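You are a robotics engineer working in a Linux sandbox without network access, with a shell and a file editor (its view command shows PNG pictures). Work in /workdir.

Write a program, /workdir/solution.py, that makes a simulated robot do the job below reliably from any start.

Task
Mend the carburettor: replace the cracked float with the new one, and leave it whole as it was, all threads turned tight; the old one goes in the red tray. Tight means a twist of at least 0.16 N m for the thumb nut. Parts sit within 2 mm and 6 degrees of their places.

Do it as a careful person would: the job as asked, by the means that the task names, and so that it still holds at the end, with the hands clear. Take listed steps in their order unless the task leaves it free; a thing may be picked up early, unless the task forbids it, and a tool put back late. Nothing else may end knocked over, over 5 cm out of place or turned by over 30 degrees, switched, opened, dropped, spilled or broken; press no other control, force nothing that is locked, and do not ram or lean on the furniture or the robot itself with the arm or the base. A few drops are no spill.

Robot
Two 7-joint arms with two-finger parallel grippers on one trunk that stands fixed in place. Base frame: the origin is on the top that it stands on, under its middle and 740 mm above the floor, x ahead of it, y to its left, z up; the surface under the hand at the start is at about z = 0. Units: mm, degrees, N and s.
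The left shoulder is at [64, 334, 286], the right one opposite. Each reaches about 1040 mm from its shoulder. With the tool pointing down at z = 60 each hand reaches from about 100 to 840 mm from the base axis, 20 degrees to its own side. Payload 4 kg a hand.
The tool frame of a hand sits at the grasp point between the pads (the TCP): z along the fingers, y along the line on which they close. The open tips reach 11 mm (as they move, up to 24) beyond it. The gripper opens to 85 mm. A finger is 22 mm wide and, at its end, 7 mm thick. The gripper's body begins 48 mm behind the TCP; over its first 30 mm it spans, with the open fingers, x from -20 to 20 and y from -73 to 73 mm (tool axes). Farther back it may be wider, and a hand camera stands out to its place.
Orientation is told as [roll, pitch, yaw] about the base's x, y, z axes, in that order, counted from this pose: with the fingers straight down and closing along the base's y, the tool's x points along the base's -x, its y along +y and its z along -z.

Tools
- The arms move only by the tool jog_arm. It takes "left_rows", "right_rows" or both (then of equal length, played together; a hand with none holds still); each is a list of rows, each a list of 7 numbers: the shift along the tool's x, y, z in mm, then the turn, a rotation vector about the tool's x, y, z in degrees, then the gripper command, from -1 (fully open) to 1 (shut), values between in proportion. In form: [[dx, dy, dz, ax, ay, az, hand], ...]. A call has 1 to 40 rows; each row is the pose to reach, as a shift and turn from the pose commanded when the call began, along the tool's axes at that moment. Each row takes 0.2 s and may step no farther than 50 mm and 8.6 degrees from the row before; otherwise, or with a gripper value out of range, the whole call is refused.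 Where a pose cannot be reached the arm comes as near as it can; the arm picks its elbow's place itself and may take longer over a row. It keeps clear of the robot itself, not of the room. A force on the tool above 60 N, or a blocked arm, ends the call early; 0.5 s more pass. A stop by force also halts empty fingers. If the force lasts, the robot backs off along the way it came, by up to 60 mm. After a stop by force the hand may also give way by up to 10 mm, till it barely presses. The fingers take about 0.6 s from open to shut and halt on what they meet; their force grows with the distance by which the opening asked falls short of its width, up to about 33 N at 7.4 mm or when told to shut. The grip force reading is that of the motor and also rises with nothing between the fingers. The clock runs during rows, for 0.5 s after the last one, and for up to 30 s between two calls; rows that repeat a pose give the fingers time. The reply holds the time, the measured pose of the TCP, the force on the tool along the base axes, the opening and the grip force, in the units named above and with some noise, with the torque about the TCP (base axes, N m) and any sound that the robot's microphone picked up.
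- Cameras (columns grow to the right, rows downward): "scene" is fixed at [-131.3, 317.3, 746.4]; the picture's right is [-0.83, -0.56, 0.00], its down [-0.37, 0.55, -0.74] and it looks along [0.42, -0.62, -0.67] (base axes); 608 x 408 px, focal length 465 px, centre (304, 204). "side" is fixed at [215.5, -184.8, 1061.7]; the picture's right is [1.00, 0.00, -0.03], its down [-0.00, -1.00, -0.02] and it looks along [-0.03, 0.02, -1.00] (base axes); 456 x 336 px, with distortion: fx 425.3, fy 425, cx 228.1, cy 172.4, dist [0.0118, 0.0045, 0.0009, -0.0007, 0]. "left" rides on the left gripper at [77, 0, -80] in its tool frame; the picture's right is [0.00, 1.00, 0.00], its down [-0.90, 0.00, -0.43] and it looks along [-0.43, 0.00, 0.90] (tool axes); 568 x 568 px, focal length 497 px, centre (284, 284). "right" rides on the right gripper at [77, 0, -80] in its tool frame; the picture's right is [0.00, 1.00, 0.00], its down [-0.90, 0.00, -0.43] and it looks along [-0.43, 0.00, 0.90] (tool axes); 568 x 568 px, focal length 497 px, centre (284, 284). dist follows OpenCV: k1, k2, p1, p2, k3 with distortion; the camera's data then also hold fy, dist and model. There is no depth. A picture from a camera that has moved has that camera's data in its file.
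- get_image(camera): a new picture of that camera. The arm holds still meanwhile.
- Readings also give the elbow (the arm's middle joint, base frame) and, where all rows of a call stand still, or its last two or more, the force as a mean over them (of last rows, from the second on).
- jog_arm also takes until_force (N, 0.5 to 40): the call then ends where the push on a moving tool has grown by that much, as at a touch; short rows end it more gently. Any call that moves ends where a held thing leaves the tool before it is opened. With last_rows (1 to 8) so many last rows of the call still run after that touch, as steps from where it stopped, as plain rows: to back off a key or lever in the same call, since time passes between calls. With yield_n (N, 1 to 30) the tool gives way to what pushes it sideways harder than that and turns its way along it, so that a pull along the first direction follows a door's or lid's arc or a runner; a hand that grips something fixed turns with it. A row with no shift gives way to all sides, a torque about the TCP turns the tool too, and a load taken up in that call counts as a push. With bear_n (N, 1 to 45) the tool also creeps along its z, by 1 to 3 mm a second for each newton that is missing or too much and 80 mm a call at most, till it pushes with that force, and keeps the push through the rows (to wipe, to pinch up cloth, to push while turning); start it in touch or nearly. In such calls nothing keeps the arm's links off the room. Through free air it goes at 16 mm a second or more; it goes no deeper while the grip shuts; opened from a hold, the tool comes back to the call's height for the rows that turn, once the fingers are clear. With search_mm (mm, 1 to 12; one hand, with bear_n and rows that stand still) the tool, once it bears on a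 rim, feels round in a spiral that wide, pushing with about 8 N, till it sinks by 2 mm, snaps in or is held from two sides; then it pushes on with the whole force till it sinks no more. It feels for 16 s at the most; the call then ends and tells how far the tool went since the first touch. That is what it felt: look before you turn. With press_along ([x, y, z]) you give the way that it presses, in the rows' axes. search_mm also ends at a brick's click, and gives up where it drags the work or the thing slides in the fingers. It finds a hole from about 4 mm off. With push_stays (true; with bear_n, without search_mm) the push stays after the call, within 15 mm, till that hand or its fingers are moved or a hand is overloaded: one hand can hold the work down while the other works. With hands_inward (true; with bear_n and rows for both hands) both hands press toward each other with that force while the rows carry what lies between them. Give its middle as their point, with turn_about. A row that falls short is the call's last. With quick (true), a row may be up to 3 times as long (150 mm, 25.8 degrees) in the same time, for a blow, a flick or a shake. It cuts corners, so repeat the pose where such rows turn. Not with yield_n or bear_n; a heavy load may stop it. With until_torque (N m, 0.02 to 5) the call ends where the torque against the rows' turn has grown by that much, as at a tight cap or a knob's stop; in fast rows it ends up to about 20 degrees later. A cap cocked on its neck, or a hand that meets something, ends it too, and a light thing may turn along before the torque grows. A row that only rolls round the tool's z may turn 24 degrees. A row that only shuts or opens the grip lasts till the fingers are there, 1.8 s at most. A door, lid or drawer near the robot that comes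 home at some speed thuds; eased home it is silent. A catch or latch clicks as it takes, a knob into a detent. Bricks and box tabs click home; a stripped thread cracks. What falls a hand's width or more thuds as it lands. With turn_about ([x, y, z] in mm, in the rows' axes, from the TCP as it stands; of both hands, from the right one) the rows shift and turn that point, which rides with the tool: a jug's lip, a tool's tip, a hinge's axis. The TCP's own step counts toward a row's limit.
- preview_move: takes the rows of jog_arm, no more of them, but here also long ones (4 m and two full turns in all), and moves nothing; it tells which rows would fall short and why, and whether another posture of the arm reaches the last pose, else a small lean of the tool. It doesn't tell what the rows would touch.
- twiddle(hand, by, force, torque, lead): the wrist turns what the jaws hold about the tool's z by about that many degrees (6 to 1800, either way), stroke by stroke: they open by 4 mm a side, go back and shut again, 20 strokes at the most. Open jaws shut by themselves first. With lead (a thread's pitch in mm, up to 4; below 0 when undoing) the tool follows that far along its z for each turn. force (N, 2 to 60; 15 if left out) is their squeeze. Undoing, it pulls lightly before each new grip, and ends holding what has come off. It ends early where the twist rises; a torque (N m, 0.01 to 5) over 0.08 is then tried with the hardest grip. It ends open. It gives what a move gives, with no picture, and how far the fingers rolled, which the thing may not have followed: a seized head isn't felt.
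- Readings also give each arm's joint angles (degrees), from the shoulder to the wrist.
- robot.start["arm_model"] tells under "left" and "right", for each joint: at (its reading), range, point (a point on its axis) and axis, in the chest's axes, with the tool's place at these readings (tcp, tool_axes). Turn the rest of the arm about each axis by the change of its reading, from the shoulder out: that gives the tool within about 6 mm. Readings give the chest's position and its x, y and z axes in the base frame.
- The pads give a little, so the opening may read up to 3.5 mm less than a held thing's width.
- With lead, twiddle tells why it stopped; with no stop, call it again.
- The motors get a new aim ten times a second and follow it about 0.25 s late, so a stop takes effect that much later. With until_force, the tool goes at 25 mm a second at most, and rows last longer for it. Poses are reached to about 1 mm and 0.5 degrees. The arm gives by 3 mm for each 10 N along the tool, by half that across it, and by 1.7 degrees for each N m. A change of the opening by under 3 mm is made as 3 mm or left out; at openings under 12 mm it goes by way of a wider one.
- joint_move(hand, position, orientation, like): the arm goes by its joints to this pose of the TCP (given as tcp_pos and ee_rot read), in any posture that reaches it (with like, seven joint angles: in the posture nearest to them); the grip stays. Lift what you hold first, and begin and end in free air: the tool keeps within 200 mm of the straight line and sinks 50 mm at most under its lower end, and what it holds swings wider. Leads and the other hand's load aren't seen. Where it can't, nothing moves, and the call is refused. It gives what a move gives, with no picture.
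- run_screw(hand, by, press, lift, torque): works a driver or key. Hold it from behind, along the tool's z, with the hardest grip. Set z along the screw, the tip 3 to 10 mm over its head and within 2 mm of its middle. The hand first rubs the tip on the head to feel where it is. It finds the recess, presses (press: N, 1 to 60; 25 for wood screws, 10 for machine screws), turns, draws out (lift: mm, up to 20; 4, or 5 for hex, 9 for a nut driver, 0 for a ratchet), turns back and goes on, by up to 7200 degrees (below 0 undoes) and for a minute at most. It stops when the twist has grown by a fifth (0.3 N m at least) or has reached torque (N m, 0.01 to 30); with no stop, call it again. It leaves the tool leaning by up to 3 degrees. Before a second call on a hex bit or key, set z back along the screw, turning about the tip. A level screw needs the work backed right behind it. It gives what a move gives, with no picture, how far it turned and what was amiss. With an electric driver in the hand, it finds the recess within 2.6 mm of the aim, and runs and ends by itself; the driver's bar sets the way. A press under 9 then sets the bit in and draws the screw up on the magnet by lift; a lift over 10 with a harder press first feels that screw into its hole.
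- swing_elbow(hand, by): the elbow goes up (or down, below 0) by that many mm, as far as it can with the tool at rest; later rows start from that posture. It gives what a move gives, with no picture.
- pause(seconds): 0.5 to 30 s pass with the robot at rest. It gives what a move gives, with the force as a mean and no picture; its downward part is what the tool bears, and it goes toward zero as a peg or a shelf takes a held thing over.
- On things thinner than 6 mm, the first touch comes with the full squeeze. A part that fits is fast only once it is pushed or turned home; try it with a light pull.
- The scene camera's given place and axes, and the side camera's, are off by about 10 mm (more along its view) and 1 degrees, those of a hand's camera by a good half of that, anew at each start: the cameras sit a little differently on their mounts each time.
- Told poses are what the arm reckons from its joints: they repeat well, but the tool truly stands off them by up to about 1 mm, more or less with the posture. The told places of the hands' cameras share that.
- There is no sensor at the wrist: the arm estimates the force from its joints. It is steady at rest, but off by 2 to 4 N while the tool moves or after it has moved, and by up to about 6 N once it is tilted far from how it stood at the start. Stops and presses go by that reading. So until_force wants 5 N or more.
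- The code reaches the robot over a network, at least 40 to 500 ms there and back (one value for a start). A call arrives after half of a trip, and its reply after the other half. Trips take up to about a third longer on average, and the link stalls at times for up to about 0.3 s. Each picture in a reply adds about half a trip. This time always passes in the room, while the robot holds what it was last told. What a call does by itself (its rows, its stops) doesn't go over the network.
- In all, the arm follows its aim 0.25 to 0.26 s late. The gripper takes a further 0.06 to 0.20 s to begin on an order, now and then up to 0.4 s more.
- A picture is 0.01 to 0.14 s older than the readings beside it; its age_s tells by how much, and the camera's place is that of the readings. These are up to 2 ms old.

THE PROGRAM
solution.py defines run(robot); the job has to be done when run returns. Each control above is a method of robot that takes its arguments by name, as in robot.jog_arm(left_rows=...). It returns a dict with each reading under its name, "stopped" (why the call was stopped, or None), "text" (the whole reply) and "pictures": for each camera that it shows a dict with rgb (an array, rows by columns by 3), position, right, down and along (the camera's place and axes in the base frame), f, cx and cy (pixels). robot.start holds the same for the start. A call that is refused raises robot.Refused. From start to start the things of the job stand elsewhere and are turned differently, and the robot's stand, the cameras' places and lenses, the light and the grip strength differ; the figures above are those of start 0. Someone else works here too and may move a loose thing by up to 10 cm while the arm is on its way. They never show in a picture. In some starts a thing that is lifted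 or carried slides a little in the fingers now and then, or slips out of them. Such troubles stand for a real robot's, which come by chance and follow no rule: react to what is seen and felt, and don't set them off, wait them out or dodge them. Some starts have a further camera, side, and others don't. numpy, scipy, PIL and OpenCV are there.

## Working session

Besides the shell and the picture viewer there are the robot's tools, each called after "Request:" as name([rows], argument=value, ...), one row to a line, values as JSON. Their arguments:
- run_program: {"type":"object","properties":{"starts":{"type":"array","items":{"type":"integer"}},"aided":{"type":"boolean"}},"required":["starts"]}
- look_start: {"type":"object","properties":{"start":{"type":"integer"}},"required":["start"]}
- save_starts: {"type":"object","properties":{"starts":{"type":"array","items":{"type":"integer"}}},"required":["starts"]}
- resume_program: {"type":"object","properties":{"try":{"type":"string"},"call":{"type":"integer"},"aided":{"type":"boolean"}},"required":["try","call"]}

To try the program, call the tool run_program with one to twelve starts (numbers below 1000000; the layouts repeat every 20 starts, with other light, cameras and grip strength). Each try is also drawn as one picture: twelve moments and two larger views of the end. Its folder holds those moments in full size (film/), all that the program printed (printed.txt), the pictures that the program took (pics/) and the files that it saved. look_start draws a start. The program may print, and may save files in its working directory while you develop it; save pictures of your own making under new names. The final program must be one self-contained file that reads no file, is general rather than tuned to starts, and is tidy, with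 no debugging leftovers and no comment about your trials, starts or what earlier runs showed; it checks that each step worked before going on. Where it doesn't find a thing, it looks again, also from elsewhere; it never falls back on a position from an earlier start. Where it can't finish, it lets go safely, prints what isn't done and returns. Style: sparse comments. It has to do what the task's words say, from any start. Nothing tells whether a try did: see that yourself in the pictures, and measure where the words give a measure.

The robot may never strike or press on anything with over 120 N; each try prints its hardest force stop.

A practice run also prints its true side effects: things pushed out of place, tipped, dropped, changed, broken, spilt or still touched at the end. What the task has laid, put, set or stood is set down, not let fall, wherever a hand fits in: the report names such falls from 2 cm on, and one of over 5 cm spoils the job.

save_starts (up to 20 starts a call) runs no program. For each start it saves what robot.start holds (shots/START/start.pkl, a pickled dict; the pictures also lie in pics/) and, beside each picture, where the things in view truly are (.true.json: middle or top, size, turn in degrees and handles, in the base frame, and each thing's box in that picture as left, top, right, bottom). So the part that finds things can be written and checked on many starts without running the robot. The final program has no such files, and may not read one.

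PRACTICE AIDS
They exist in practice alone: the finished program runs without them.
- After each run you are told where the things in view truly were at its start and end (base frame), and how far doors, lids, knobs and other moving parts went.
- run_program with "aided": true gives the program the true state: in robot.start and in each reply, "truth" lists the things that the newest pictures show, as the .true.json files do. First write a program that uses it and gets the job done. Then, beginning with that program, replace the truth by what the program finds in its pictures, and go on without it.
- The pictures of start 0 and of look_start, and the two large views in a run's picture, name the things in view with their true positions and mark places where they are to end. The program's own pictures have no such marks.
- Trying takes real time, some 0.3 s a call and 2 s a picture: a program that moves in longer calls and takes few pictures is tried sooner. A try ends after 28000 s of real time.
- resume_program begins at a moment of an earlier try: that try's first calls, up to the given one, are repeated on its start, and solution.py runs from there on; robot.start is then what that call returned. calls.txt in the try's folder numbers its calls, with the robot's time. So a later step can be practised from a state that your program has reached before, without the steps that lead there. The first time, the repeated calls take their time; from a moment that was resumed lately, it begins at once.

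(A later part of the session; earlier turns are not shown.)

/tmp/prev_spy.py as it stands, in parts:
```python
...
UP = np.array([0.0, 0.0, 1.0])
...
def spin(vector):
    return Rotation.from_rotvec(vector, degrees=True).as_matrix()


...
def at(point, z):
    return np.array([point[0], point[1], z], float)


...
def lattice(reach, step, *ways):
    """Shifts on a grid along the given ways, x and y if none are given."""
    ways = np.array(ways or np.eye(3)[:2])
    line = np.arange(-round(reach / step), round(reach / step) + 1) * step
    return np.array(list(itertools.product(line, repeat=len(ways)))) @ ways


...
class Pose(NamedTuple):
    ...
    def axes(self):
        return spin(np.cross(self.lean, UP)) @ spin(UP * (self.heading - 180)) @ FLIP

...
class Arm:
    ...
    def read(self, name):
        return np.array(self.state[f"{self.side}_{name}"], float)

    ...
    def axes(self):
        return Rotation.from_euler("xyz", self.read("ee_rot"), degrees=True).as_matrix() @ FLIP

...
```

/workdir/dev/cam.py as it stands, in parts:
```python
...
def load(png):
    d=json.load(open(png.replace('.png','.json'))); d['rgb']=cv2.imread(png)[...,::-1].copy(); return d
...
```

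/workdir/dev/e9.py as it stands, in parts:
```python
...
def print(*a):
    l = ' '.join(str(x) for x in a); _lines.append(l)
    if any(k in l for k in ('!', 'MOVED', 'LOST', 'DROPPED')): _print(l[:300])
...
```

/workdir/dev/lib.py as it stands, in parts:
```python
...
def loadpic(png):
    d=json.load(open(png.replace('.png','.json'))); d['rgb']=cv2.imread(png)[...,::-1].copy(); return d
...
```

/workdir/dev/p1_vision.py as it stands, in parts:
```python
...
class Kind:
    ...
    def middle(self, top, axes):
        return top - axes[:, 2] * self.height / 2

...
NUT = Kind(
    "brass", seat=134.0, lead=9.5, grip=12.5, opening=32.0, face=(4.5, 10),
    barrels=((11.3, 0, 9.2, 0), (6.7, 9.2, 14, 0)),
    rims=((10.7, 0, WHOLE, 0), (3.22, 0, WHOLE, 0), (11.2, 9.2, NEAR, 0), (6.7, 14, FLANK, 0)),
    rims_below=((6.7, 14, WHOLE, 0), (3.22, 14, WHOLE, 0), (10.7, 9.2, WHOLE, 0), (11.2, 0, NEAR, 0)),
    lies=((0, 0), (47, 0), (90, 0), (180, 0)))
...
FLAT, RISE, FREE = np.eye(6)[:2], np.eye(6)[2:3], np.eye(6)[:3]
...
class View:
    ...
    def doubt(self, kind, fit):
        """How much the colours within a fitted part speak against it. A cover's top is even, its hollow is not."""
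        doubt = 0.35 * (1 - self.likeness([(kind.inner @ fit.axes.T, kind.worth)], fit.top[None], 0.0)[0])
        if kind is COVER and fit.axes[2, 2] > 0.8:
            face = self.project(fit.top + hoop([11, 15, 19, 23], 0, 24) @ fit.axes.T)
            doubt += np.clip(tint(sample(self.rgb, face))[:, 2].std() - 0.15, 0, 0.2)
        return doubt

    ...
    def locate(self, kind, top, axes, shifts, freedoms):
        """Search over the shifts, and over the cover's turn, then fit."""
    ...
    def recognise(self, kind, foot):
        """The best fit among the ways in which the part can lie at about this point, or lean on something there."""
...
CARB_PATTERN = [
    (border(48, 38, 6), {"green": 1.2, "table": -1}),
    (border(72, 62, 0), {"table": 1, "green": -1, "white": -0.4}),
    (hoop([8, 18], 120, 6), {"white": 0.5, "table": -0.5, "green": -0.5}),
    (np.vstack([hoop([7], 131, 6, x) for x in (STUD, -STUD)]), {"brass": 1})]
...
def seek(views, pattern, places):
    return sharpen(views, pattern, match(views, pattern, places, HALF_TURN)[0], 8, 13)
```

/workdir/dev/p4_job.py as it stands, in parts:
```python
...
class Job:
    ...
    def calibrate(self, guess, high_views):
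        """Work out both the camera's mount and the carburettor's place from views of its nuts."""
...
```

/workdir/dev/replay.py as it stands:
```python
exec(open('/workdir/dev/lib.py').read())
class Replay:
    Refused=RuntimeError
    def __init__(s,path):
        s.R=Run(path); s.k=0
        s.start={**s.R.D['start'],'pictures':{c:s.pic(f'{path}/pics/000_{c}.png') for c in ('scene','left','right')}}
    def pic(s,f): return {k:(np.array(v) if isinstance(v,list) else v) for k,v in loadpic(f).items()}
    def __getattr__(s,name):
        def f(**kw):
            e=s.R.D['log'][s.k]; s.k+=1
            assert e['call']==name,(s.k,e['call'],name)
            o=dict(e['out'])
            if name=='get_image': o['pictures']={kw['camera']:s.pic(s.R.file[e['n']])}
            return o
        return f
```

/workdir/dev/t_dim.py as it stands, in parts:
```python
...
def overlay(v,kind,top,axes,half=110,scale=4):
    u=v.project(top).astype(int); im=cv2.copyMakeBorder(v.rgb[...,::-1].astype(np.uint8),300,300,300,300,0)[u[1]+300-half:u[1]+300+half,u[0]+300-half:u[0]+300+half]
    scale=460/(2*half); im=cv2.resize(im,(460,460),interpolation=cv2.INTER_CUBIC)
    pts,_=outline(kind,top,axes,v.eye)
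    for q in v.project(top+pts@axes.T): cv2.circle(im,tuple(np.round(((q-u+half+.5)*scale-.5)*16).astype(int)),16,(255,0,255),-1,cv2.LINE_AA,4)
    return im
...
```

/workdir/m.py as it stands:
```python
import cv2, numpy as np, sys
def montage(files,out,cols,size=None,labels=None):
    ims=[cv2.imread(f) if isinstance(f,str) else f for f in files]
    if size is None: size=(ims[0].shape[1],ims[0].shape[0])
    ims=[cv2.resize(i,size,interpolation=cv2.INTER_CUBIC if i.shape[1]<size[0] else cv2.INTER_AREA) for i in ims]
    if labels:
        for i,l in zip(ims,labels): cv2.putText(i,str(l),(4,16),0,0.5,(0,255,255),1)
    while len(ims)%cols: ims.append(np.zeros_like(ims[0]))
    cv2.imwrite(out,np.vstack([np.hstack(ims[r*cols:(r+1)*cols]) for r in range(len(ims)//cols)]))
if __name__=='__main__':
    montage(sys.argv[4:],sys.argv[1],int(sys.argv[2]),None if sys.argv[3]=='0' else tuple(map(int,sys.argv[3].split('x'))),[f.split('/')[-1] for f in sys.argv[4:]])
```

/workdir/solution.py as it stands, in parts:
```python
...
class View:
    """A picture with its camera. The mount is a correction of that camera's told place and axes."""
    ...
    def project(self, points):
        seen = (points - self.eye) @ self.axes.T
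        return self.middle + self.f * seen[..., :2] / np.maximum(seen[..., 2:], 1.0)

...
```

View /tmp/x.png

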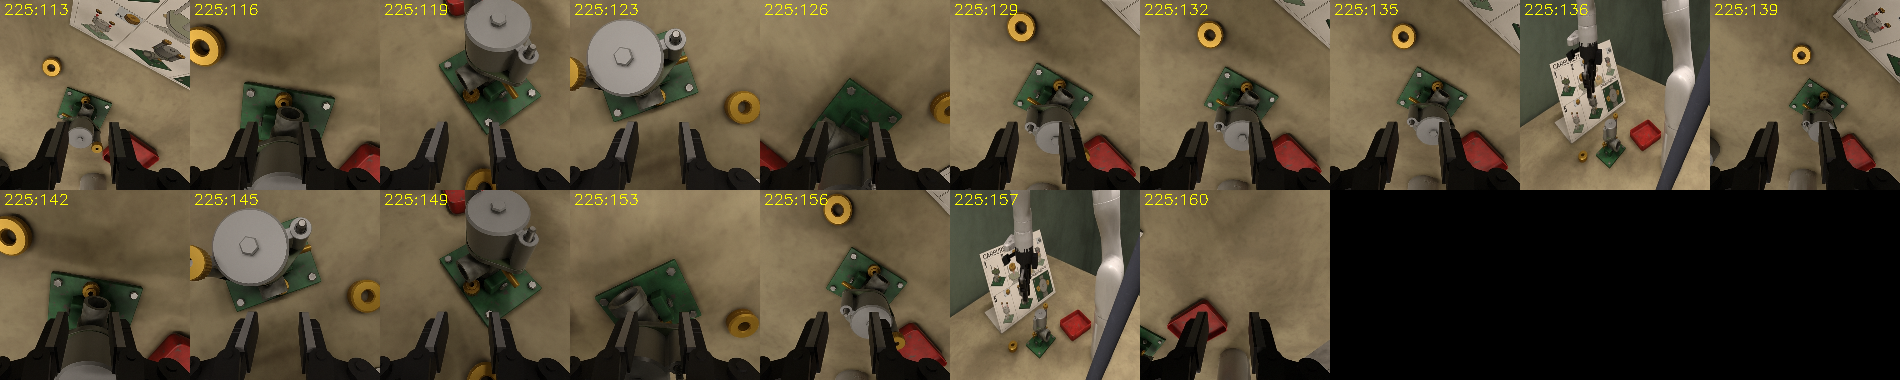

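```bash
cd /workdir && python - <<'E'
import cv2,numpy as np,json
import solution as S
T=[]
for n in (139,142,146,151,158,175,180,185):
    im=cv2.imread(f'runs/044_start225/pics/{n}_right.png'); j=json.load(open(f'runs/044_start225/pics/{n}_right.json'))
    j['rgb']=im[...,::-1]
    v=S.View(j); px=v.project(np.array([354.,-193,15])).astype(int)
    c=cv2.copyMakeBorder(im,200,200,200,200,0)[px[1]+110:px[1]+290,px[0]+110:px[0]+290]
    c=np.clip(c*1.5,0,255).astype(np.uint8)
    T.append(cv2.resize(c,(450,450),interpolation=cv2.INTER_CUBIC))
cv2.imwrite('/tmp/x.png',np.vstack([np.hstack(T[:4]),np.hstack(T[4:])]))
E
ls dev dev/old | head -120
```

```text
dev:
audit.py
base.py
base2.py
cam.py
ctx.pkl
data.py
dbg.py
drill.py
drill2.py
e1.py
e2.py
e3.py
e4.py
e5.py
e6.py
e7.py
e8.py
e9.py
ed.py
hide.py
inject.py
layouts.py
lib.py
old
p0_head.py
p1_vision.py
p2_room.py
p3_motion.py
p4_job.py
prep.py
replay.py
resume.py
sheet.py
sim.py
spy.py
t_cal.py
t_cand.py
t_coarse.py
t_col.py
t_col2.py
t_dim.py
t_first.py
t_hand.py
t_leaf.py
t_leaf2.py
t_leaf3.py
t_rec.py
t_rec2.py
t_rims.py
x_ctx.pkl
x_drop.py
x_kin.py

dev/old:
final_041.py
p0_head.py
p1_vision.py
p2_room.py
p3_motion.py
p4_job.py
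spy.py
v30
v38
v41
```

View /tmp/x.png

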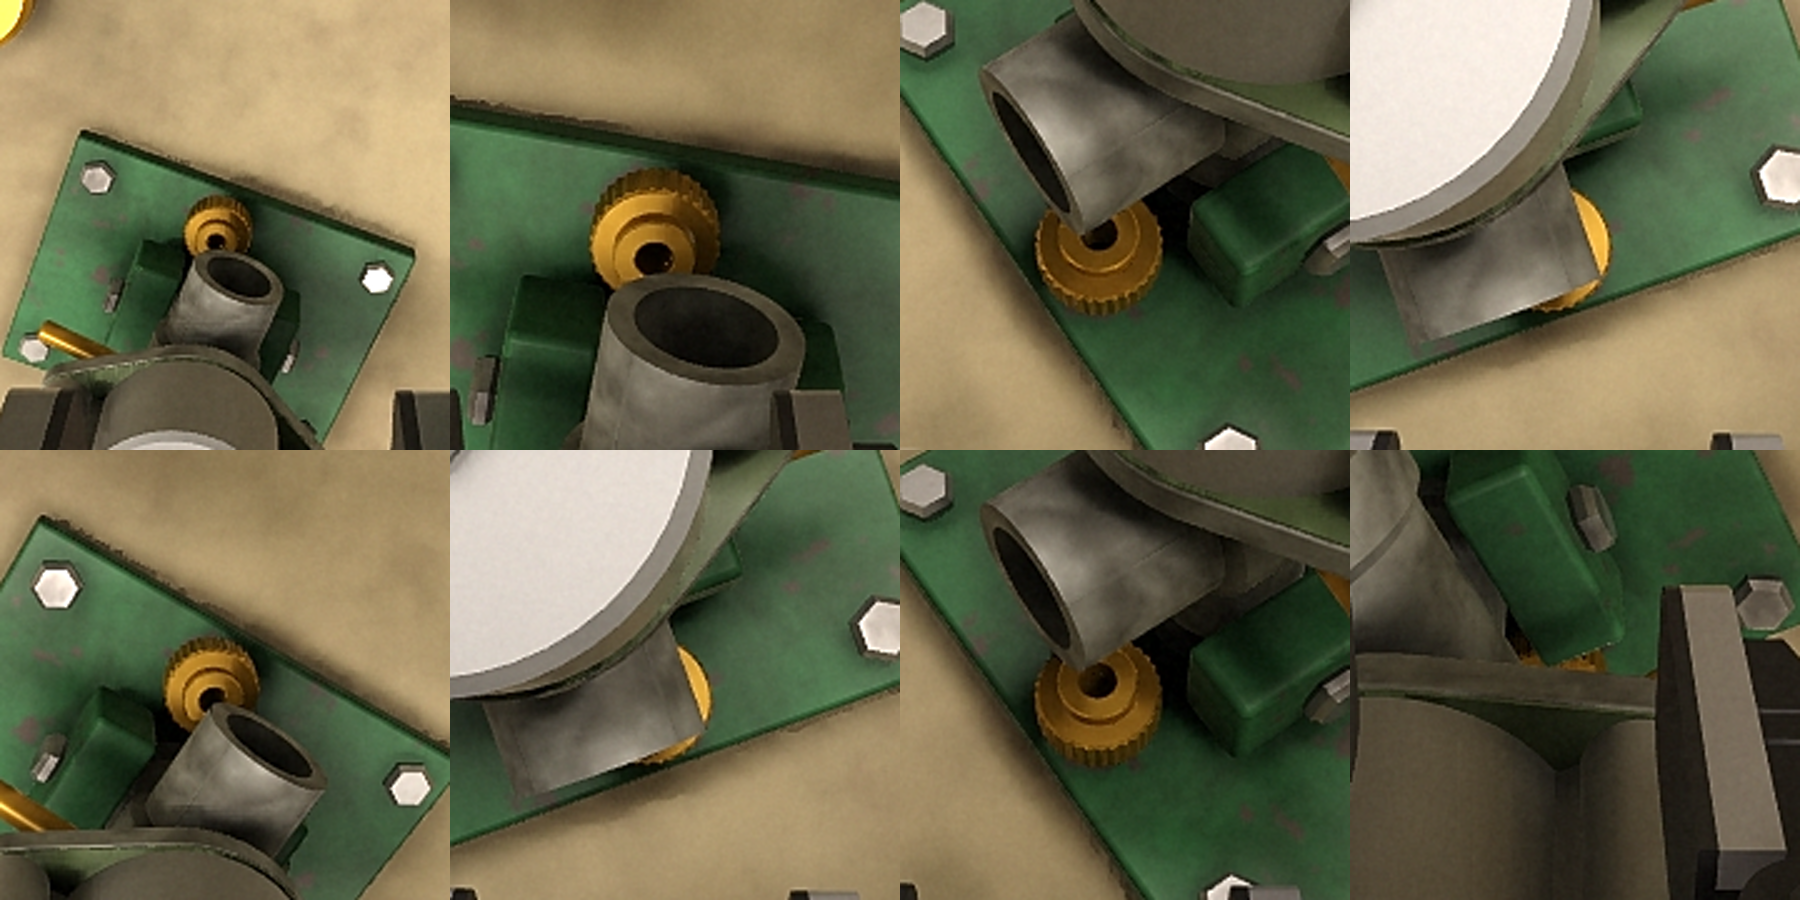

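```bash
cd /workdir && cat dev/replay.py dev/spy.py dev/inject.py dev/resume.py dev/ed.py; cat /tmp/n.sh; wc -l dev/drill.py dev/drill2.py dev/sim.py dev/x_drop.py
```

```text
exec(open('/workdir/dev/lib.py').read())
class Replay:
    Refused=RuntimeError
        s.R=Run(path); s.k=0
        s.start={**s.R.D['start'],'pictures':{c:s.pic(f'{path}/pics/000_{c}.png') for c in ('scene','left','right')}}
    def pic(s,f): return {k:(np.array(v) if isinstance(v,list) else v) for k,v in loadpic(f).items()}
    def __getattr__(s,name):
        def f(**kw):
            e=s.R.D['log'][s.k]; s.k+=1
            assert e['call']==name,(s.k,e['call'],name)
            o=dict(e['out'])
            if name=='get_image': o['pictures']={kw['camera']:s.pic(s.R.file[e['n']])}
            return o
        return f


import pickle as _pickle, time as _time, traceback as _tb
_lines = []; _print = print; _S = {}
np.set_printoptions(precision=1, suppress=True, linewidth=220)
def note(*a, loud=False):
    spy = _S['spy']; l = f"{len(spy.log):4d} {spy.last['t']:6.1f} " + '  ' * _S.get('depth', 0) + ' '.join(str(x) for x in a); _lines.append(l)
    if loud:
        _S['loud'] = _S.get('loud', 0) + 1
        if _S['loud'] <= 9: _print(' '.join(l.split())[:150])
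def extra(o):
    known = ('left_', 'right_', 'chest', 't:', 'right joints allow', 'left joints allow', 'stops so far')
    return ' | '.join(l for l in o['text'].split('\n') if l and not l.startswith(known))
class Spy:
    def __init__(s, robot):
        s._r = robot; s.start = robot.start; s.Refused = robot.Refused; s.log = []; s.last = robot.start; s.tag = ''; s.truth = robot.start.get('truth'); s.hook = None
    def __getattr__(s, name):
        def f(**kw):
            if s.hook: kw = s.hook(name, kw) or kw
            o = getattr(s._r, name)(**kw)
            if name not in ('get_image', 'preview_move'): s.last = o
            if o.get('truth') is not None: s.truth = o['truth']
            s.log.append(dict(n=len(s.log) + 1, call=name, kw=kw, tag=s.tag, out={k: v for k, v in o.items() if k != 'pictures'}))
            x = extra(o)
            if name != 'get_image' and x and 'as much as was asked' not in x: note('!', name, x[:400], loud=(name != 'twiddle' or 'rose to the torque' not in x) and ('thud' not in x or not _S.get('armed')))
            return o
        return f
_TN = {'first nut': 'thumb nut', 'second nut': 'thumb nut', 'cover': 'float chamber cover'}
def _true(part, near=None):
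    c = [t for t in _S['spy'].truth or [] if t['name'] == _TN.get(part.name, part.name) and 'centre' in t]
    near = part.top if near is None else near
    if not c or near is None: return ''
    t = min(c, key=lambda t: apart(t['centre'], near)); return f"true {t['centre']} yaw {t['yaw']} tilt {t['tilt']}"
def _tilt(axes): return np.degrees(np.arccos(np.clip(axes[2, 2], -1, 1)))
def _fmt(x):
    if isinstance(x, Part): return x.name
    if isinstance(x, Kind): return 'kind'
    if isinstance(x, View): return 'view'
    if isinstance(x, Pose): return f'P{x.p} h{x.heading:.0f} l{np.linalg.norm(x.lean):.0f} p{x.pitch:.0f}'
    if isinstance(x, Fit): return f'F{x.top} t{_tilt(x.axes):.0f} s{x.support:.2f}'
    if isinstance(x, Match): return f'M{x.place} y{x.yaw:.0f} s{x.score:.2f}'
    if isinstance(x, float): return f'{x:.1f}'
    if isinstance(x, list): return f'[{len(x)}]'
    if callable(x): return x.__name__
    return str(x)
_fits = []
_refine = View.refine
def _spy_refine(s, kind, top, axes, freedoms):
    f = _refine(s, kind, top, axes, freedoms); _fits.append(f)
    _S['refs'].append(dict(n=len(_S['spy'].log), kind=[k for k in ('NUT', 'COVER', 'RING', 'NEW_FLOAT', 'OLD_FLOAT') if globals()[k] is kind][0], tag=_S['spy'].tag, top=f.top, axes=f.axes, support=f.support, dof=len(freedoms)))
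    return f
View.refine = _spy_refine
_recognise = View.recognise
def _spy_recognise(s, kind, foot):
    f = _recognise(s, kind, foot); note('. recognise', foot, _fmt(f)); return f
View.recognise = _spy_recognise
def _wrap(cls, name, enter=False):
    g = getattr(cls, name)
    def f(s, *a, **kw):
        spy = _S['spy']; args = ' '.join(_fmt(x) for x in a); old = spy.tag
        if cls is Job: spy.tag = old + '/' + name; _S['job'] = s
        if enter: note('>', name, args); _S['depth'] = _S.get('depth', 0) + 1
        k = len(_fits)
        try: r = g(s, *a, **kw)
        except Exception as e:
            if enter: _S['depth'] -= 1
            note('x', name, args, repr(e), loud=False)
            if not isinstance(e, (Trouble, Slipped)) and not _S.get('tb'): _S['tb'] = 1; _print(_tb.format_exc()[-1200:])
            raise
        finally: spy.tag = old
        if enter: _S['depth'] -= 1
        arm = s if cls is Arm else s.arm; more = ''
        if name in ('measure', 'gauge'): more = f"top {a[0].top} yaw {bearing(a[0].axes[:, 0]):.1f} s{max(x.support for x in _fits[k:]):.2f} {_true(a[0])}"
        if name == 'find': more = f"top {a[0].top} tilt {_tilt(a[0].axes):.0f} line {a[0].line} {_true(a[0])}"
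        if name == 'in_hand':
            exp = arm.p + arm.axes @ a[0].hold[0]; fr, fl = _fits[-2:]
            more = f"free {(fr.top - exp) @ arm.axes} pitch {turn_of(fr.axes @ (arm.axes @ a[0].hold[1]).T) @ arm.axes[:, 1]:.1f} s{fr.support:.2f} flat {(fl.top - exp) @ arm.axes} s{fl.support:.2f} off {a[0].hold[0]} {_true(a[0], exp)}"
        if name == 'see_tray': more = f"{_fmt(s.room.tray)} true {[(t['centre'], t['yaw']) for t in spy.truth or [] if t['name'] == 'red tray' and 'centre' in t][:1]}"
        if name == 'chart':
            more = f"mount {s.mount} carb {s.carb} shift {s.scene_shift} leaflet {_fmt(s.room.leaflet)} bare {len(s.room.bare)} {arm.side} tray {_fmt(s.room.tray)} new {s.new.top}"
            _S['cal'] = dict(mount=s.mount, table=s.table, shift=s.scene_shift, side=arm.side, bare=s.room.bare, leaflet=tuple(s.room.leaflet or ()), carb=tuple(a[0]))
        if cls is Arm or name == 'travel': more = f"at {arm.p} err {arm.p - arm.pose.p} tw {arm.twist(arm.pose):.0f} w {arm.width} F {arm.read('wrist_force')} g {arm.read('finger_force')} J {np.round(arm.read('joint angles')).astype(int)}"
        bad = r is False and name in ('measure', 'gauge', 'take', 'shut', 'see_tray', 'set_down', 'calibrate', 'start_thread', 'leave_seated', 'in_tray') or name == 'in_hand' and r is None
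        note('<' if enter else '.', name, args, '->', _fmt(r), more, loud=bad and not _S.get('armed') or name in ('find', 'dislodge') and not _S.get('armed'))
        return r
    setattr(cls, name, f)
Job._chart = Job.chart
for _n in ('feel', 'settle', 'shut', 'straighten'): _wrap(Arm, _n)
for _n in ('travel', 'measure', 'gauge', 'in_hand', 'see_tray', 'start_thread', 'leave_seated', 'in_tray', 'set_down', 'chart'): _wrap(Job, _n)
for _n in ('survey', 'find_carburettor', 'calibrate', 'bring', 'take', 'find', 'dislodge', 'find_tray', 'lay_aside', 'lay_in_tray', 'fit', 'tighten', 'withdraw'): _wrap(Job, _n, True)
_run = run
def _hook(spy): return None
def run(robot):
    spy = _S['spy'] = Spy(robot); _S['refs'] = []; spy.hook = _hook(spy); t0 = _time.process_time()
    try: _run(spy)
    except Exception: _print(_tb.format_exc()[-1500:])
    finally:
        _print('calls', len(spy.log), 't', spy.last['t'], 'cpu', round(_time.process_time() - t0))
        _pickle.dump(dict(start={k: v for k, v in spy.start.items() if k != 'pictures'}, log=spy.log, refs=_S['refs'], cal=_S.get('cal')), open('log.pkl', 'wb')); open('notes.txt', 'w').write('\n'.join(_lines) + '\n')
_Q, _MAX = {'first nut': .2, 'second nut': .2, 'cover': .35, 'baffle ring': .25, 'cracked float': .3, 'new float': .3}, 4
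def _hook(spy):
    rng = np.random.default_rng(int(abs(spy.start['pictures']['scene']['position'][0]) * 100)); done = []
    def hook(name, kw):
        job = _S.get('job')
        if not (name == 'jog_arm' and job and job.held and job.arm.load and spy.tag.endswith('/travel') and len(done) < _MAX): return None
        key = job.arm.side + '_rows'; rows = kw[key]
        if len(rows) < 5 or rng.random() > _Q[job.held.name] * (0.4 if job.held.name in done else 1): return None
        k = int(rng.integers(2, len(rows) - 1)); rows = [list(r) for r in rows[:k + 2]]
        for r in rows[k:]: r[6] = max(-1.0, 1 - (job.arm.width + 9) / 42.5)
        done.append(job.held.name); o = spy._r.jog_arm(**{key: (rows + [rows[-1]] * 2)[-40:]}); note('INJECT drop', job.held.name, o[job.arm.side + '_tcp_pos'], loud=True)
        return {key: [[0, 0, 0, 0, 0, 0, 1.0]]}
    return hook

_C = _pickle.load(open('/workdir/dev/ctx.pkl', 'rb'))
_init = Job.__init__
def _resume_init(job, robot):
    real = robot.start; robot.start = _C['start']; _init(job, robot); robot.start = real; c = _C['cal']; _S['job'] = job
    for a in job.arms: a.state = real; a.sync(); a.opening = 85.0 if a.side != c['side'] else _C['opening']
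    job.arm = [a for a in job.arms if a.side == c['side']][0]; idle = [a for a in job.arms if a is not job.arm][0]; room = job.room
    job.mount, job.table, job.scene_shift = c['mount'], c['table'], c['shift']; _S['cal'] = c
    room.idle_arm = np.vstack([idle.links(), idle.body(idle.pose, hand_balls(85))])
    room.leaflet = Match(*_C['leaflet']); room.bare = c['bare']; room.edges = ConvexHull(np.vstack([room.bare, room.stand])[:, :2]).equations
    g = globals(); keep = g['match'], g['sharpen']; g['match'] = lambda *a, **k: [Match(np.zeros(3), 0, 0)]; g['sharpen'] = lambda *a, **k: Match(np.zeros(3), 0, 0)
    Job._chart(job, Match(*c['carb']), []); g['match'], g['sharpen'] = keep
    room.tray = Match(*_C['tray']); job.new.seat = job.old.seat
    for p in room.parts:
        p.seat_yaw = bearing(p.axes[:, 0])
        if p.name in _C['parts']: t = _C['parts'][p.name]; p.stand(at(t['centre'], t['centre'][2] + p.kind.height / 2), t['yaw'])
        if p.name == _C['lost']: p.top = None
Job.__init__ = _resume_init
def _steps(job):
    part = [p for p in job.room.parts if p.name == _C['lost']][0]
    yield 'bring', partial(job.bring, part, job.lay_in_tray if part is job.old else job.lay_aside)
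    while not part.upright: yield 'again', partial(job.bring, part, job.lay_aside)
Job.steps = lambda job: list(itertools.islice(_steps(job), 1))

def _steps(job):
    part = [p for p in job.room.parts if p.name == _C['lost']][0]
    yield 'bring', partial(job.bring, part, job.lay_in_tray if part is job.old else job.fit if _C.get('fit') else job.lay_aside)
H,V,R,M,J=(f'/workdir/dev/{n}.py' for n in ('p0_head','p1_vision','p2_room','p3_motion','p4_job'))
def sub(f,a,b):
    s=open(f).read(); assert s.count(a)==1,(f,a,s.count(a)); open(f,'w').write(s.replace(a,b))
def between(f,a,b,new):
    s=open(f).read(); i=s.index(a); j=s.index(b,i); open(f,'w').write(s[:i]+new+s[j:])
#!/bin/bash
# n.sh run from to [width]
awk -v a=$2 -v b=$3 '$1>=a && $1<=b' /workdir/runs/$1/notes.txt | grep -v "\. settle\|stops so far: [0-9]*$" | sed -E 's/^ *([0-9]+) +[0-9.]+ +/\1 /; s/ err \[[^]]*\]//; s/ g [0-9.]+ J/ J/; s/right hand out of reach, approached as far as the arm can: //; s/ +/ /g; s/\[ /[/g' | cut -c1-${4:-170}
  38 dev/drill.py
  36 dev/drill2.py
  27 dev/sim.py
  48 dev/x_drop.py
 149 total
```

```bash
cd /workdir && cat dev/drill2.py; cat dev/sim.py | head -80; cat dev/t_rec2.py
```

```text
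_P, _MAXD = 0.07, 14
def _hook(spy):
    rng = np.random.default_rng(int(abs(spy.start['pictures']['scene']['position'][0]) * 100)); done = _S['done'] = []
    def hook(name, kw):
        job = _S.get('job')
        if not (name == 'jog_arm' and job and job.arm and job.arm.load and _S.get('armed') and len(done) < _MAXD): return None
        if job.arm.load is not COVER or 'set_down' in spy.tag: return None
        key = job.arm.side + '_rows'; rows = kw[key]
        if len(rows) < 4 or _S.get('bring_drops', 0) >= 1: return None
        p = _P * (0.4 if 'until_force' in kw else 1)
        if rng.random() > 1 - (1 - p) ** len(rows): return None
        k = int(rng.integers(1, len(rows) - 1)); rows = [list(r) for r in rows[:k + 2]]
        for r in rows[k:]: r[6] = max(-1.0, 1 - (job.arm.width + 9) / 42.5)
        done.append(_S['part'].name); _S['bring_drops'] = _S.get('bring_drops', 0) + 1
        o = spy._r.jog_arm(**{key: (rows + [rows[-1]] * 2)[-40:]}); note('INJECT drop', _S['part'].name, o[job.arm.side + '_tcp_pos'], spy.tag)
        spy.log.append(dict(n=len(spy.log) + 1, call='jog_arm', kw={}, tag='inject', out={k: v for k, v in o.items() if k != 'pictures'}))
        return {key: [[0, 0, 0, 0, 0, 0, 1.0]]}
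    return hook
def _steps(job):
    lost = set(); res = _S['res'] = []
    def do(part, put):
        if part in lost: return
        if put == job.fit and lost & {job.old, job.new, job.ring, job.cover}: put = job.lay_aside
        _S['part'], _S['bring_drops'] = part, 0; n = len(_S['spy'].log)
        try: job.bring(part, put); ok = True
        except Trouble as e:
            ok = False; lost.add(part); note('FAILED', part.name, e, loud=True); job.withdraw(); job.held = None
        if _S['bring_drops'] or not ok: res.append(f"{part.name.split()[-1] if 'float' not in part.name else part.name[:3]}@{n}{'+' if ok else '-'}{len(_S['spy'].log) - n}")
    def arm(): _S['armed'] = True
    yield 'survey', job.survey
    for nut in job.nuts: yield 'nut', partial(do, nut, job.lay_aside)
    yield 'arm', arm
    for k in range(4):
        for put in (job.lay_aside, job.fit): yield 'cover', partial(do, job.cover, put)
    yield 'sum', lambda: _print(' '.join(res))
Job.steps = _steps
exec(open('/workdir/dev/lib.py').read())
from layouts import layout, start
class Fake:
    Refused=RuntimeError
    def __init__(s,n): s.start=start(n%20)
def job_from(path):
    n=int(path.split('start')[-1]); R=Run(path); c=R.cal; J=Job(Fake(n)); J.arm=[a for a in J.arms if a.side==c['side']][0]
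    J.room.leaflet=Match(*c['leaflet']); J.room.bare=c['bare']; J.room.edges=ConvexHull(np.vstack([J.room.bare,J.room.stand])[:,:2]).equations
    carb=Match(*c['carb']); J.room.map=lambda v:None
    T=layout(n%20)
    import builtins
    g=globals(); keep=g['match'],g['sharpen']
    g['match']=lambda *a,**k:[Match(np.zeros(3),0,0)]; g['sharpen']=lambda *a,**k:Match(np.zeros(3),0,0)
    J.chart(carb,[]); g['match'],g['sharpen']=keep
    J.room.tray=Match(at(T['red tray']['centre'],0),T['red tray']['yaw'],1); J.new.top=at(T['new float']['centre'],18)
    idle=[a for a in J.arms if a is not J.arm][0]; rest=at(idle.shoulder+toward(np.sign(idle.shoulder[1])*5)*270,430)
    idle.state={**idle.state,idle.side+'_tcp_pos':rest,idle.side+'_elbow':at(idle.shoulder-[45,0,0],704),idle.side+'_ee_rot':[0,0,45*np.sign(rest[1])]}; idle.sync()
    J.room.idle_arm=np.vstack([idle.links(), idle.body(idle.pose, hand_balls(85))])
    return J
def draw(J,marks=(),name='x.png'):
    im=np.full((1000,1000,3),255,np.uint8); P=lambda p:(int(500-p[1]*.7),int(800-p[0]*.7))
    for p in J.room.bare: cv2.circle(im,P(p),2,(150,200,220),-1)
    G=np.array([400.,0,0])+lattice(700,5)
    for p in G[J.room.gap(G)<0]: cv2.circle(im,P(p),1,(90,90,90),-1)
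    for p in G[abs(J.room.inside(G))<3]: cv2.circle(im,P(p),1,(0,0,255),-1)
    for p,c in marks: cv2.circle(im,P(p),3,c,-1)
    cv2.imwrite(name,im)
exec(open('/workdir/dev/t_rec.py').read().split("if __name__")[0])
O=sorted(pickle.load(open('/tmp/rec0.pkl','rb'))+pickle.load(open('/tmp/rec1.pkl','rb')),key=lambda o:(o['path'],o['n']))
ok=0; ims=[]
for o in O:
    t=o['t']; s=o['fit'][2]; sym=o['name'] in('baffle ring','cracked float','new float')
    dt=t and (min(abs(o['tilt']-t['tilt']),abs(180-o['tilt']-t['tilt'])) if sym else abs(o['tilt']-t['tilt']))
    good=t and o['err']<6 and dt<10 and s>.62
    ok+=bool(good)
    if (t and not good) or (not t and .5<s and o['old']<.8):
        print(o['path'][-2:],o['n'],o['name'][:9],'POS' if t else 'neg',f"s{s:.2f} old{o['old']:.2f} fill{o['fill']:.2f} tilt{o['tilt']:.0f}",t and f"err{o['err']:.0f} T{t['tilt']} off{apart(t['centre'],o['foot']):.0f}")
        im=overlay(vw(Run(o['path']),o['n'],TN[o['name']][1],o['foot']),TN[o['name']][1],*o['fit'][:2],size=250); cv2.putText(im,f"{o['path'][-2:]}:{o['n']}",(3,14),0,.5,(0,255,255)); ims.append(im)
print('good',ok,'of',sum(bool(o['t']) for o in O),'neg',sum(not o['t'] for o in O),'cpu',np.percentile([o['cpu'] for o in O],[50,100]))
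ims=ims[:24]
while len(ims)%6: ims.append(0*ims[0])
cv2.imwrite('/tmp/x.png',np.vstack([np.hstack(ims[i:i+6]) for i in range(0,len(ims),6)]))

for nm in ('nut','ring','float','cover'):
    print(nm,' '.join(f"{a}:{b:.2f}" for a,b in sorted((o['t']['tilt'],o['fit'][2]) for o in O if o['t'] and nm in o['name'] and (10<o['t']['tilt']<170 or o['fit'][2]<.8))))
```

```bash
cd /workdir && cat dev/lib.py; cat > /tmp/t1.py <<'E'
exec(open('/workdir/dev/lib.py').read())
for n in (142,146,151,175,180):
    p=loadpic(f'runs/044_start225/pics/{n}_right.png'); v=View(p)
    for z in (0,8):
        t=time.time() if 'time' in globals() else 0
        f=v.recognise(NUT,np.array([354.,-193,z]))
        print(n,z,f.top.round(1),round(np.degrees(np.arccos(f.axes[2,2]))),round(f.support,2),round(v.doubt(NUT,f),2))
E
python /tmp/t1.py
```

```text
import sys; sys.path[:0]=['/workdir','/workdir/dev']
import pickle, glob, json, os
exec(''.join(open(f'/workdir/dev/{f}.py').read() for f in ('p0_head','p1_vision','p2_room','p3_motion','p4_job')))
from m import montage
np.set_printoptions(precision=2,suppress=True,linewidth=220)
KINDS={k:globals()[k] for k in ('NUT','COVER','RING','NEW_FLOAT','OLD_FLOAT')}
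def loadpic(png):
    d=json.load(open(png.replace('.png','.json'))); d['rgb']=cv2.imread(png)[...,::-1].copy(); return d
class Run:
        s.path=path; s.D=pickle.load(open(f'{path}/log.pkl','rb')); s.cal=s.D.get('cal')
        files=sorted((f for f in glob.glob(f'{path}/pics/*.png') if not os.path.basename(f).startswith('000')),key=lambda f:int(os.path.basename(f).split('_')[0]))
        ns=[e['n'] for e in s.D['log'] if e['call']=='get_image']; s.file=dict(zip(ns,files))
    def view(s,n): return View(loadpic(s.file[n]),s.cal['mount'],s.cal['table'])
    def best(s,kind,tags=('measure',)):
        out={}
        for r in s.D['refs']:
            if r['kind']==kind and r['tag'].split('/')[-1] in tags and r['n'] in s.file and (r['n'] not in out or r['support']>out[r['n']]['support']): out[r['n']]=r
        return list(out.values())
def overlay(v,kind,top,axes,half=None,size=420):
    pts,_=kind.outline(top,axes,v.eye); px=v.project(top+pts@axes.T); c=(px.max(0)+px.min(0))/2; half=half or np.ptp(px,axis=0).max()/2*1.3
    k=size/2/half; M=np.array([[k,0,size/2-k*c[0]],[0,k,size/2-k*c[1]]])
    im=cv2.warpAffine(np.clip(v.rgb[...,::-1],0,255).astype(np.uint8),M,(size,size),flags=cv2.INTER_CUBIC)
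    for p in px: cv2.circle(im,tuple(np.round((M@[*p,1])*8).astype(int)),7,(255,0,255),-1,cv2.LINE_AA,3)
    return im
142 0 [ 347.  -190.    14.5] 47 0.69 0.01
142 8 [ 348.8 -189.9    5.7] 177 0.65 0.11
146 0 [ 359.1 -194.5   14. ] 0 0.57 0.1
146 8 [ 360.4 -192.7   22. ] 0 0.58 0.12
151 0 [ 358.8 -203.4   17.7] 94 0.2 0.49
151 8 [ 355.1 -201.    19.2] 90 0.17 0.48
175 0 [ 351.5 -187.7   11.2] 90 0.0 0.63
175 8 [ 351.1 -185.8   19.2] 90 -0.03 0.64
180 0 [ 360.4 -192.8   11.5] 174 0.7 0.08
180 8 [ 360.7 -192.5   12.9] 173 0.66 0.08
```

```bash
cd /workdir && cat > /tmp/c225.py <<'E'
exec(open('/workdir/dev/lib.py').read())
import types
P='runs/044_start225/pics/'
def pic(n,c='right'):
    d=loadpic(f'{P}{n:03d}_{c}.png'); return {k:(np.array(v) if isinstance(v,list) else v) for k,v in d.items()}
hv=[View(pic(n)) for n in (8,12,16)]; table=np.median([v.table for v in hv],0)
carb=seek(hv,CARB_PATTERN,np.array([320.,-200,0])+lattice(50,7))
J=types.SimpleNamespace(circle=lambda p,z:[View(pic(n),np.zeros(6),table) for n in (20,24,28)])
carb=Job.calibrate(J,carb,hv); mount=J.mount
def vw(n): return View(pic(n),mount,table)
E
cat > /tmp/t2.py <<'E'
exec(open('/tmp/c225.py').read())
print(carb,mount,table)
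ims=[]
for n in (142,146,151,154,185,158):
    v=vw(n); c=v.project(at(carb.place,35)); k=2.0
    M=np.array([[k,0,300-k*c[0]],[0,k,300-k*c[1]]])
    im=cv2.warpAffine(np.clip(v.rgb[...,::-1]*1.5,0,255).astype(np.uint8),M,(600,600),flags=cv2.INTER_CUBIC)
    ims.append(im); print(n,v.eye,c)
cv2.imwrite('/tmp/x.png',np.vstack([np.hstack(ims[:3]),np.hstack(ims[3:])]))
E
python /tmp/t2.py
```

```text
Match(place=array([ 320.29, -200.7 ,    0.  ]), yaw=np.float64(89.51079965659345), score=np.int64(12)) [ 6.27 -3.53 -5.22  0.21  0.42 -0.01] [0.14 0.29 4.68]
142 [ 456.56 -178.71  208.79] [281.66 395.6 ]
146 [ 392.14 -126.41  227.49] [326.73 208.98]
151 [ 354.27 -180.99  236.99] [214.   216.53]
154 [235.88 -73.9  208.81] [269.13 422.47]
185 [ 212.63 -120.46  208.69] [232.08 384.41]
158 [ 440.55 -114.06  292.73] [309.43 320.2 ]
```

View /tmp/x.png

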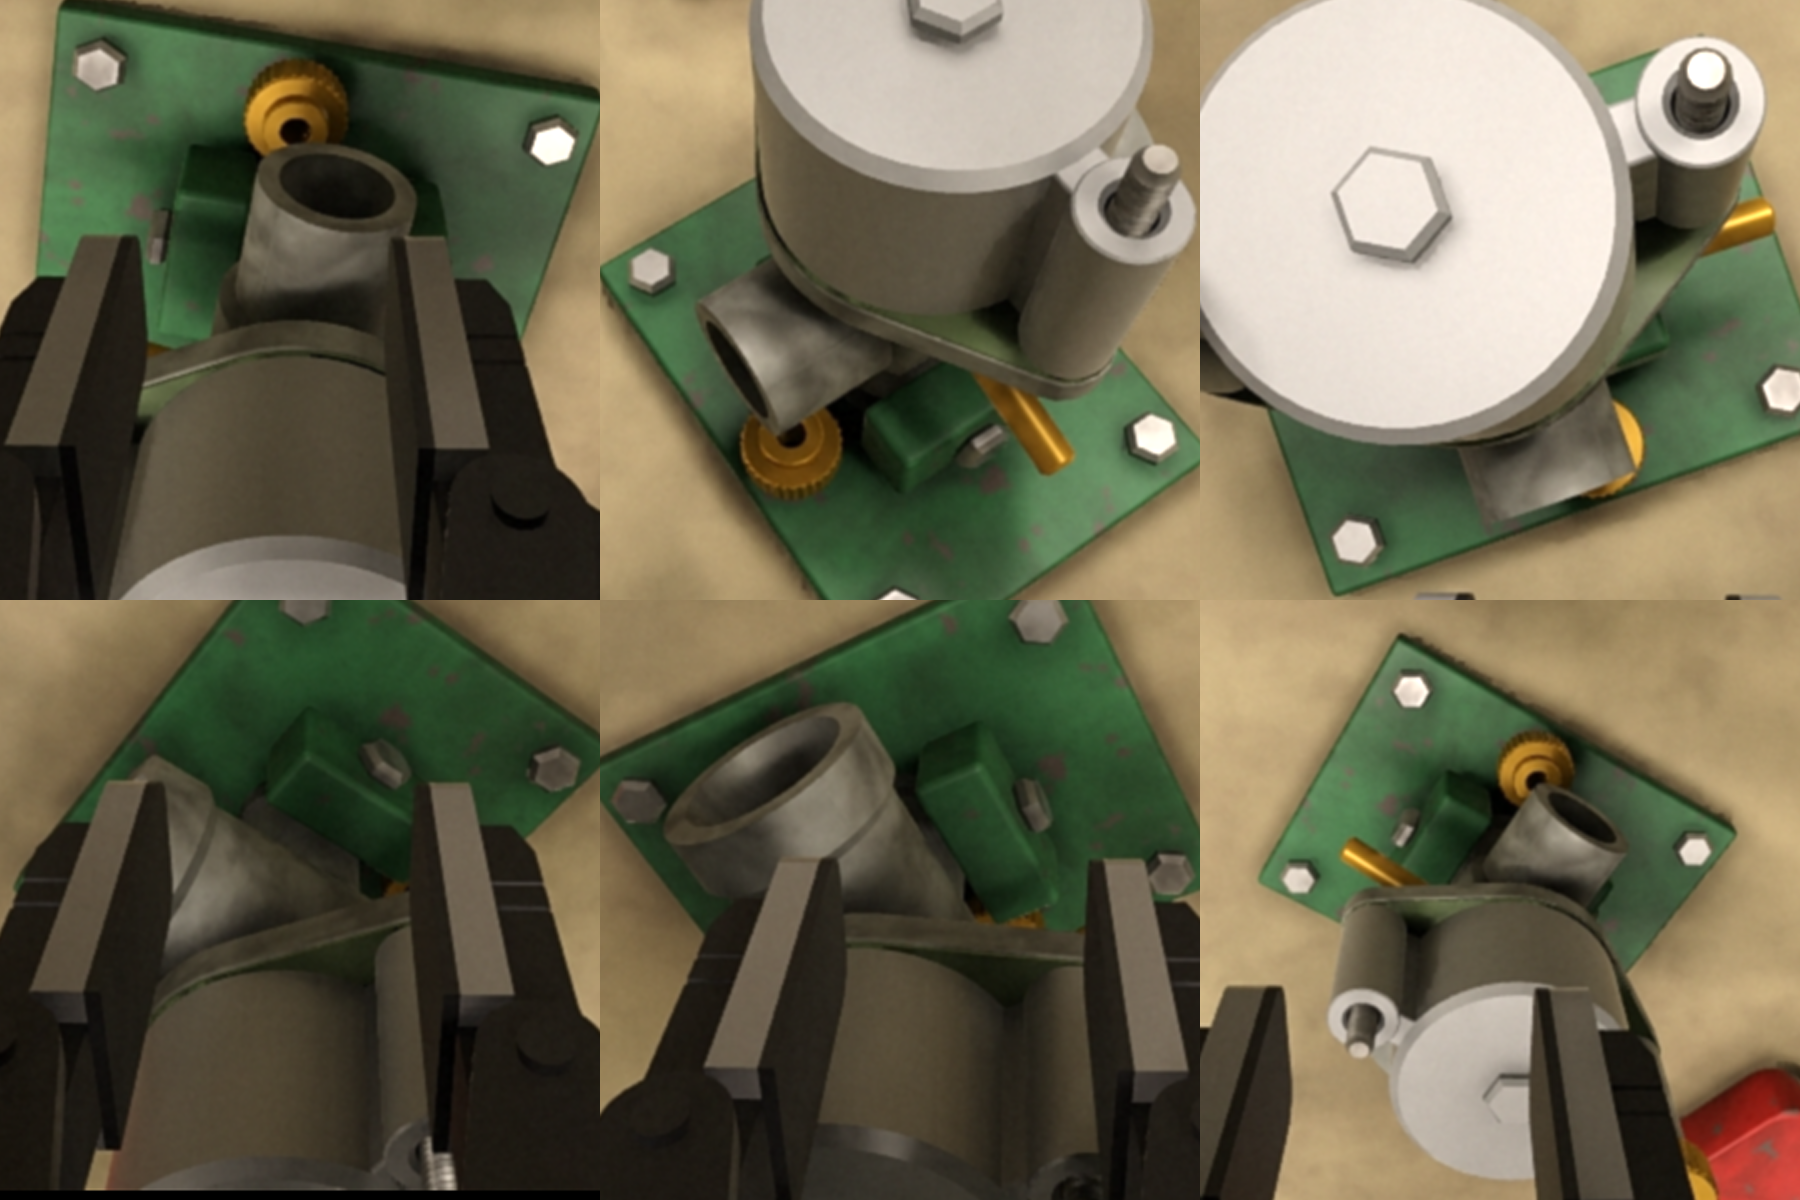

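```bash
cd /workdir && cat > /tmp/t3.py <<'E'
exec(open('/tmp/c225.py').read())
V={n:vw(n) for n in (142,146,151,154,185,158)}
def ray(n,p):
    v=V[n]; c=v.project(at(carb.place,35)); px=(np.array(p)-300)/2+c
    d=np.array([*((px-v.middle)/v.f),1])@v.axes; return v.eye,d/np.linalg.norm(d)
Rm=spin(UP*carb.yaw)
def tri(**o):
    A=np.zeros((3,3));b=np.zeros(3);rs=[ray(int(k[1:]),p) for k,p in o.items()]
    for e,d in rs: M=np.eye(3)-np.outer(d,d); A+=M; b+=M@e
    x=np.linalg.solve(A,b); return (x-carb.place)@Rm,[round(np.linalg.norm(np.cross(x-e,d)),1) for e,d in rs]
print('tube end',tri(v146=(455,460),v151=(572,217),v158=(150,250)))
print('pipe end',tri(v142=(338,188),v146=(138,365),v158=(382,220)))
print('cheek corner',tri(v142=(172,200),v146=(305,455)))
print('cheek corner2',tri(v154=(300,150),v185=(368,190)))
print('cheek bolt',tri(v142=(155,237),v146=(385,447),v154=(385,165),v185=(435,205),v158=(205,232)))
print('bolt',tri(v146=(552,437),v151=(580,388),v158=(97,278)))
print('bolt',tri(v142=(98,68),v146=(552,437),v158=(212,90)))
print('bolt',tri(v142=(551,143),v146=(52,270),v151=(157,540),v158=(494,248)))
def onz(n,p,z):
    e,d=ray(n,p); x=e+d*(z-e[2])/d[2]; return (x-carb.place)@Rm
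for z in (45,50,55): print('flare',z,onz(185,(165,170),z),onz(185,(68,232),z),onz(185,(255,110),z),'narrow',onz(142,(260,175),z),onz(142,(415,205),z))
print('plate',onz(158,(200,42),8),onz(158,(535,232),8),onz(158,(62,280),8),onz(151,(135,592),8))
print('nut',tri(v142=(295,130),v146=(192,433),v158=(337,182)))
E
python /tmp/t3.py
```

```text
tube end (array([51.73, -7.53, 66.48]), [np.float64(0.3), np.float64(0.1), np.float64(0.4)])
pipe end (array([  0.1 , -40.16,  52.11]), [np.float64(0.1), np.float64(0.3), np.float64(0.2)])
cheek corner (array([ 30.15, -20.6 ,  35.98]), [np.float64(0.6), np.float64(0.6)])
cheek corner2 (array([26.22, 18.4 , 29.21]), [np.float64(3.4), np.float64(3.4)])
cheek bolt (array([33.25,  0.46, 20.44]), [np.float64(0.8), np.float64(1.4), np.float64(0.7), np.float64(0.4), np.float64(1.1)])
bolt (array([ 55.48, -25.75, 119.96]), [np.float64(11.1), np.float64(21.3), np.float64(10.9)])
bolt (array([ 54.8 , -38.6 ,  72.17]), [np.float64(26.9), np.float64(40.2), np.float64(15.5)])
bolt (array([-50.81, -36.63,  11.87]), [np.float64(0.4), np.float64(0.6), np.float64(0.3), np.float64(0.1)])
flare 45 [-3.74 44.18 45.  ] [-28.36  40.67  45.  ] [17.99 47.69 45.  ] narrow [ 14.29 -35.86  45.  ] [-16.56 -34.72  45.  ]
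flare 50 [-1.21 46.14 50.  ] [-25.07  42.74  50.  ] [19.86 49.54 50.  ] narrow [ 14.56 -38.92  50.  ] [-15.35 -37.81  50.  ]
flare 55 [ 1.33 48.1  55.  ] [-21.78  44.81  55.  ] [21.74 51.39 55.  ] narrow [ 14.83 -41.98  55.  ] [-14.14 -40.91  55.  ]
plate [ 61.61 -46.02   8.  ] [-60.38 -46.8    8.  ] [61.5  45.85  8.  ] [-61.22 -46.42   8.  ]
nut (array([  7.41, -33.62,  20.98]), [np.float64(0.1), np.float64(0.4), np.float64(0.5)])
```

```bash
cd /workdir && cat > /tmp/t1.py <<'E'
exec(open('/tmp/c225.py').read())
ims=[]
for n in (142,146,158,171,180,139):
    v=vw(n)
    for z in (0,8):
        f=v.recognise(NUT,np.array([354.,-193,z]))
        print(n,z,NUT.middle(f.top,f.axes).round(1),round(np.degrees(np.arccos(f.axes[2,2]))),round(f.support,2),round(v.doubt(NUT,f),2))
    ims.append(overlay(v,NUT,f.top,f.axes,size=300))
    f=v.locate(NUT,np.array([354.,-193,8]),spin([180,0,0]),lattice(4,.5),FLAT); print('   true pose',f.top,round(f.support,2),round(v.doubt(NUT,f),2))
cv2.imwrite('/tmp/x.png',np.hstack(ims))
E
python /tmp/t1.py
```

```text
142 0 [ 350.2 -194.1    7. ] 180 0.65 0.1
142 8 [ 354.3 -193.6   15. ] 180 0.71 0.11
   true pose [ 354.31 -193.56    8.  ] 0.8 0.11
146 0 [ 354.6 -191.3    9.7] 47 0.67 0.02
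146 8 [ 357.1 -188.6   19.2] 90 0.58 0.02
   true pose [ 354.44 -192.37    8.  ] 0.63 0.12
158 0 [ 355.5 -192.9    9.7] 47 0.7 0.02
158 8 [ 357.2 -190.3   17.7] 47 0.73 0.02
   true pose [ 354.01 -193.4     8.  ] 0.83 0.1
171 0 [ 355.8 -193.6    9.7] 47 0.68 0.02
171 8 [ 353.9 -193.4   15. ] 180 0.65 0.11
   true pose [ 353.92 -193.36    8.  ] 0.74 0.11
180 0 [ 356.2 -190.5   21.9] 175 0.67 0.09
180 8 [ 356.9 -189.8   24.4] 174 0.7 0.09
   true pose [ 354.74 -192.77    8.  ] 0.75 0.09
139 0 [ 349.8 -193.2    7. ] 180 0.81 0.1
139 8 [ 353.7 -192.3   15. ] 180 0.78 0.09
   true pose [ 353.74 -192.32    8.  ] 0.88 0.09
```

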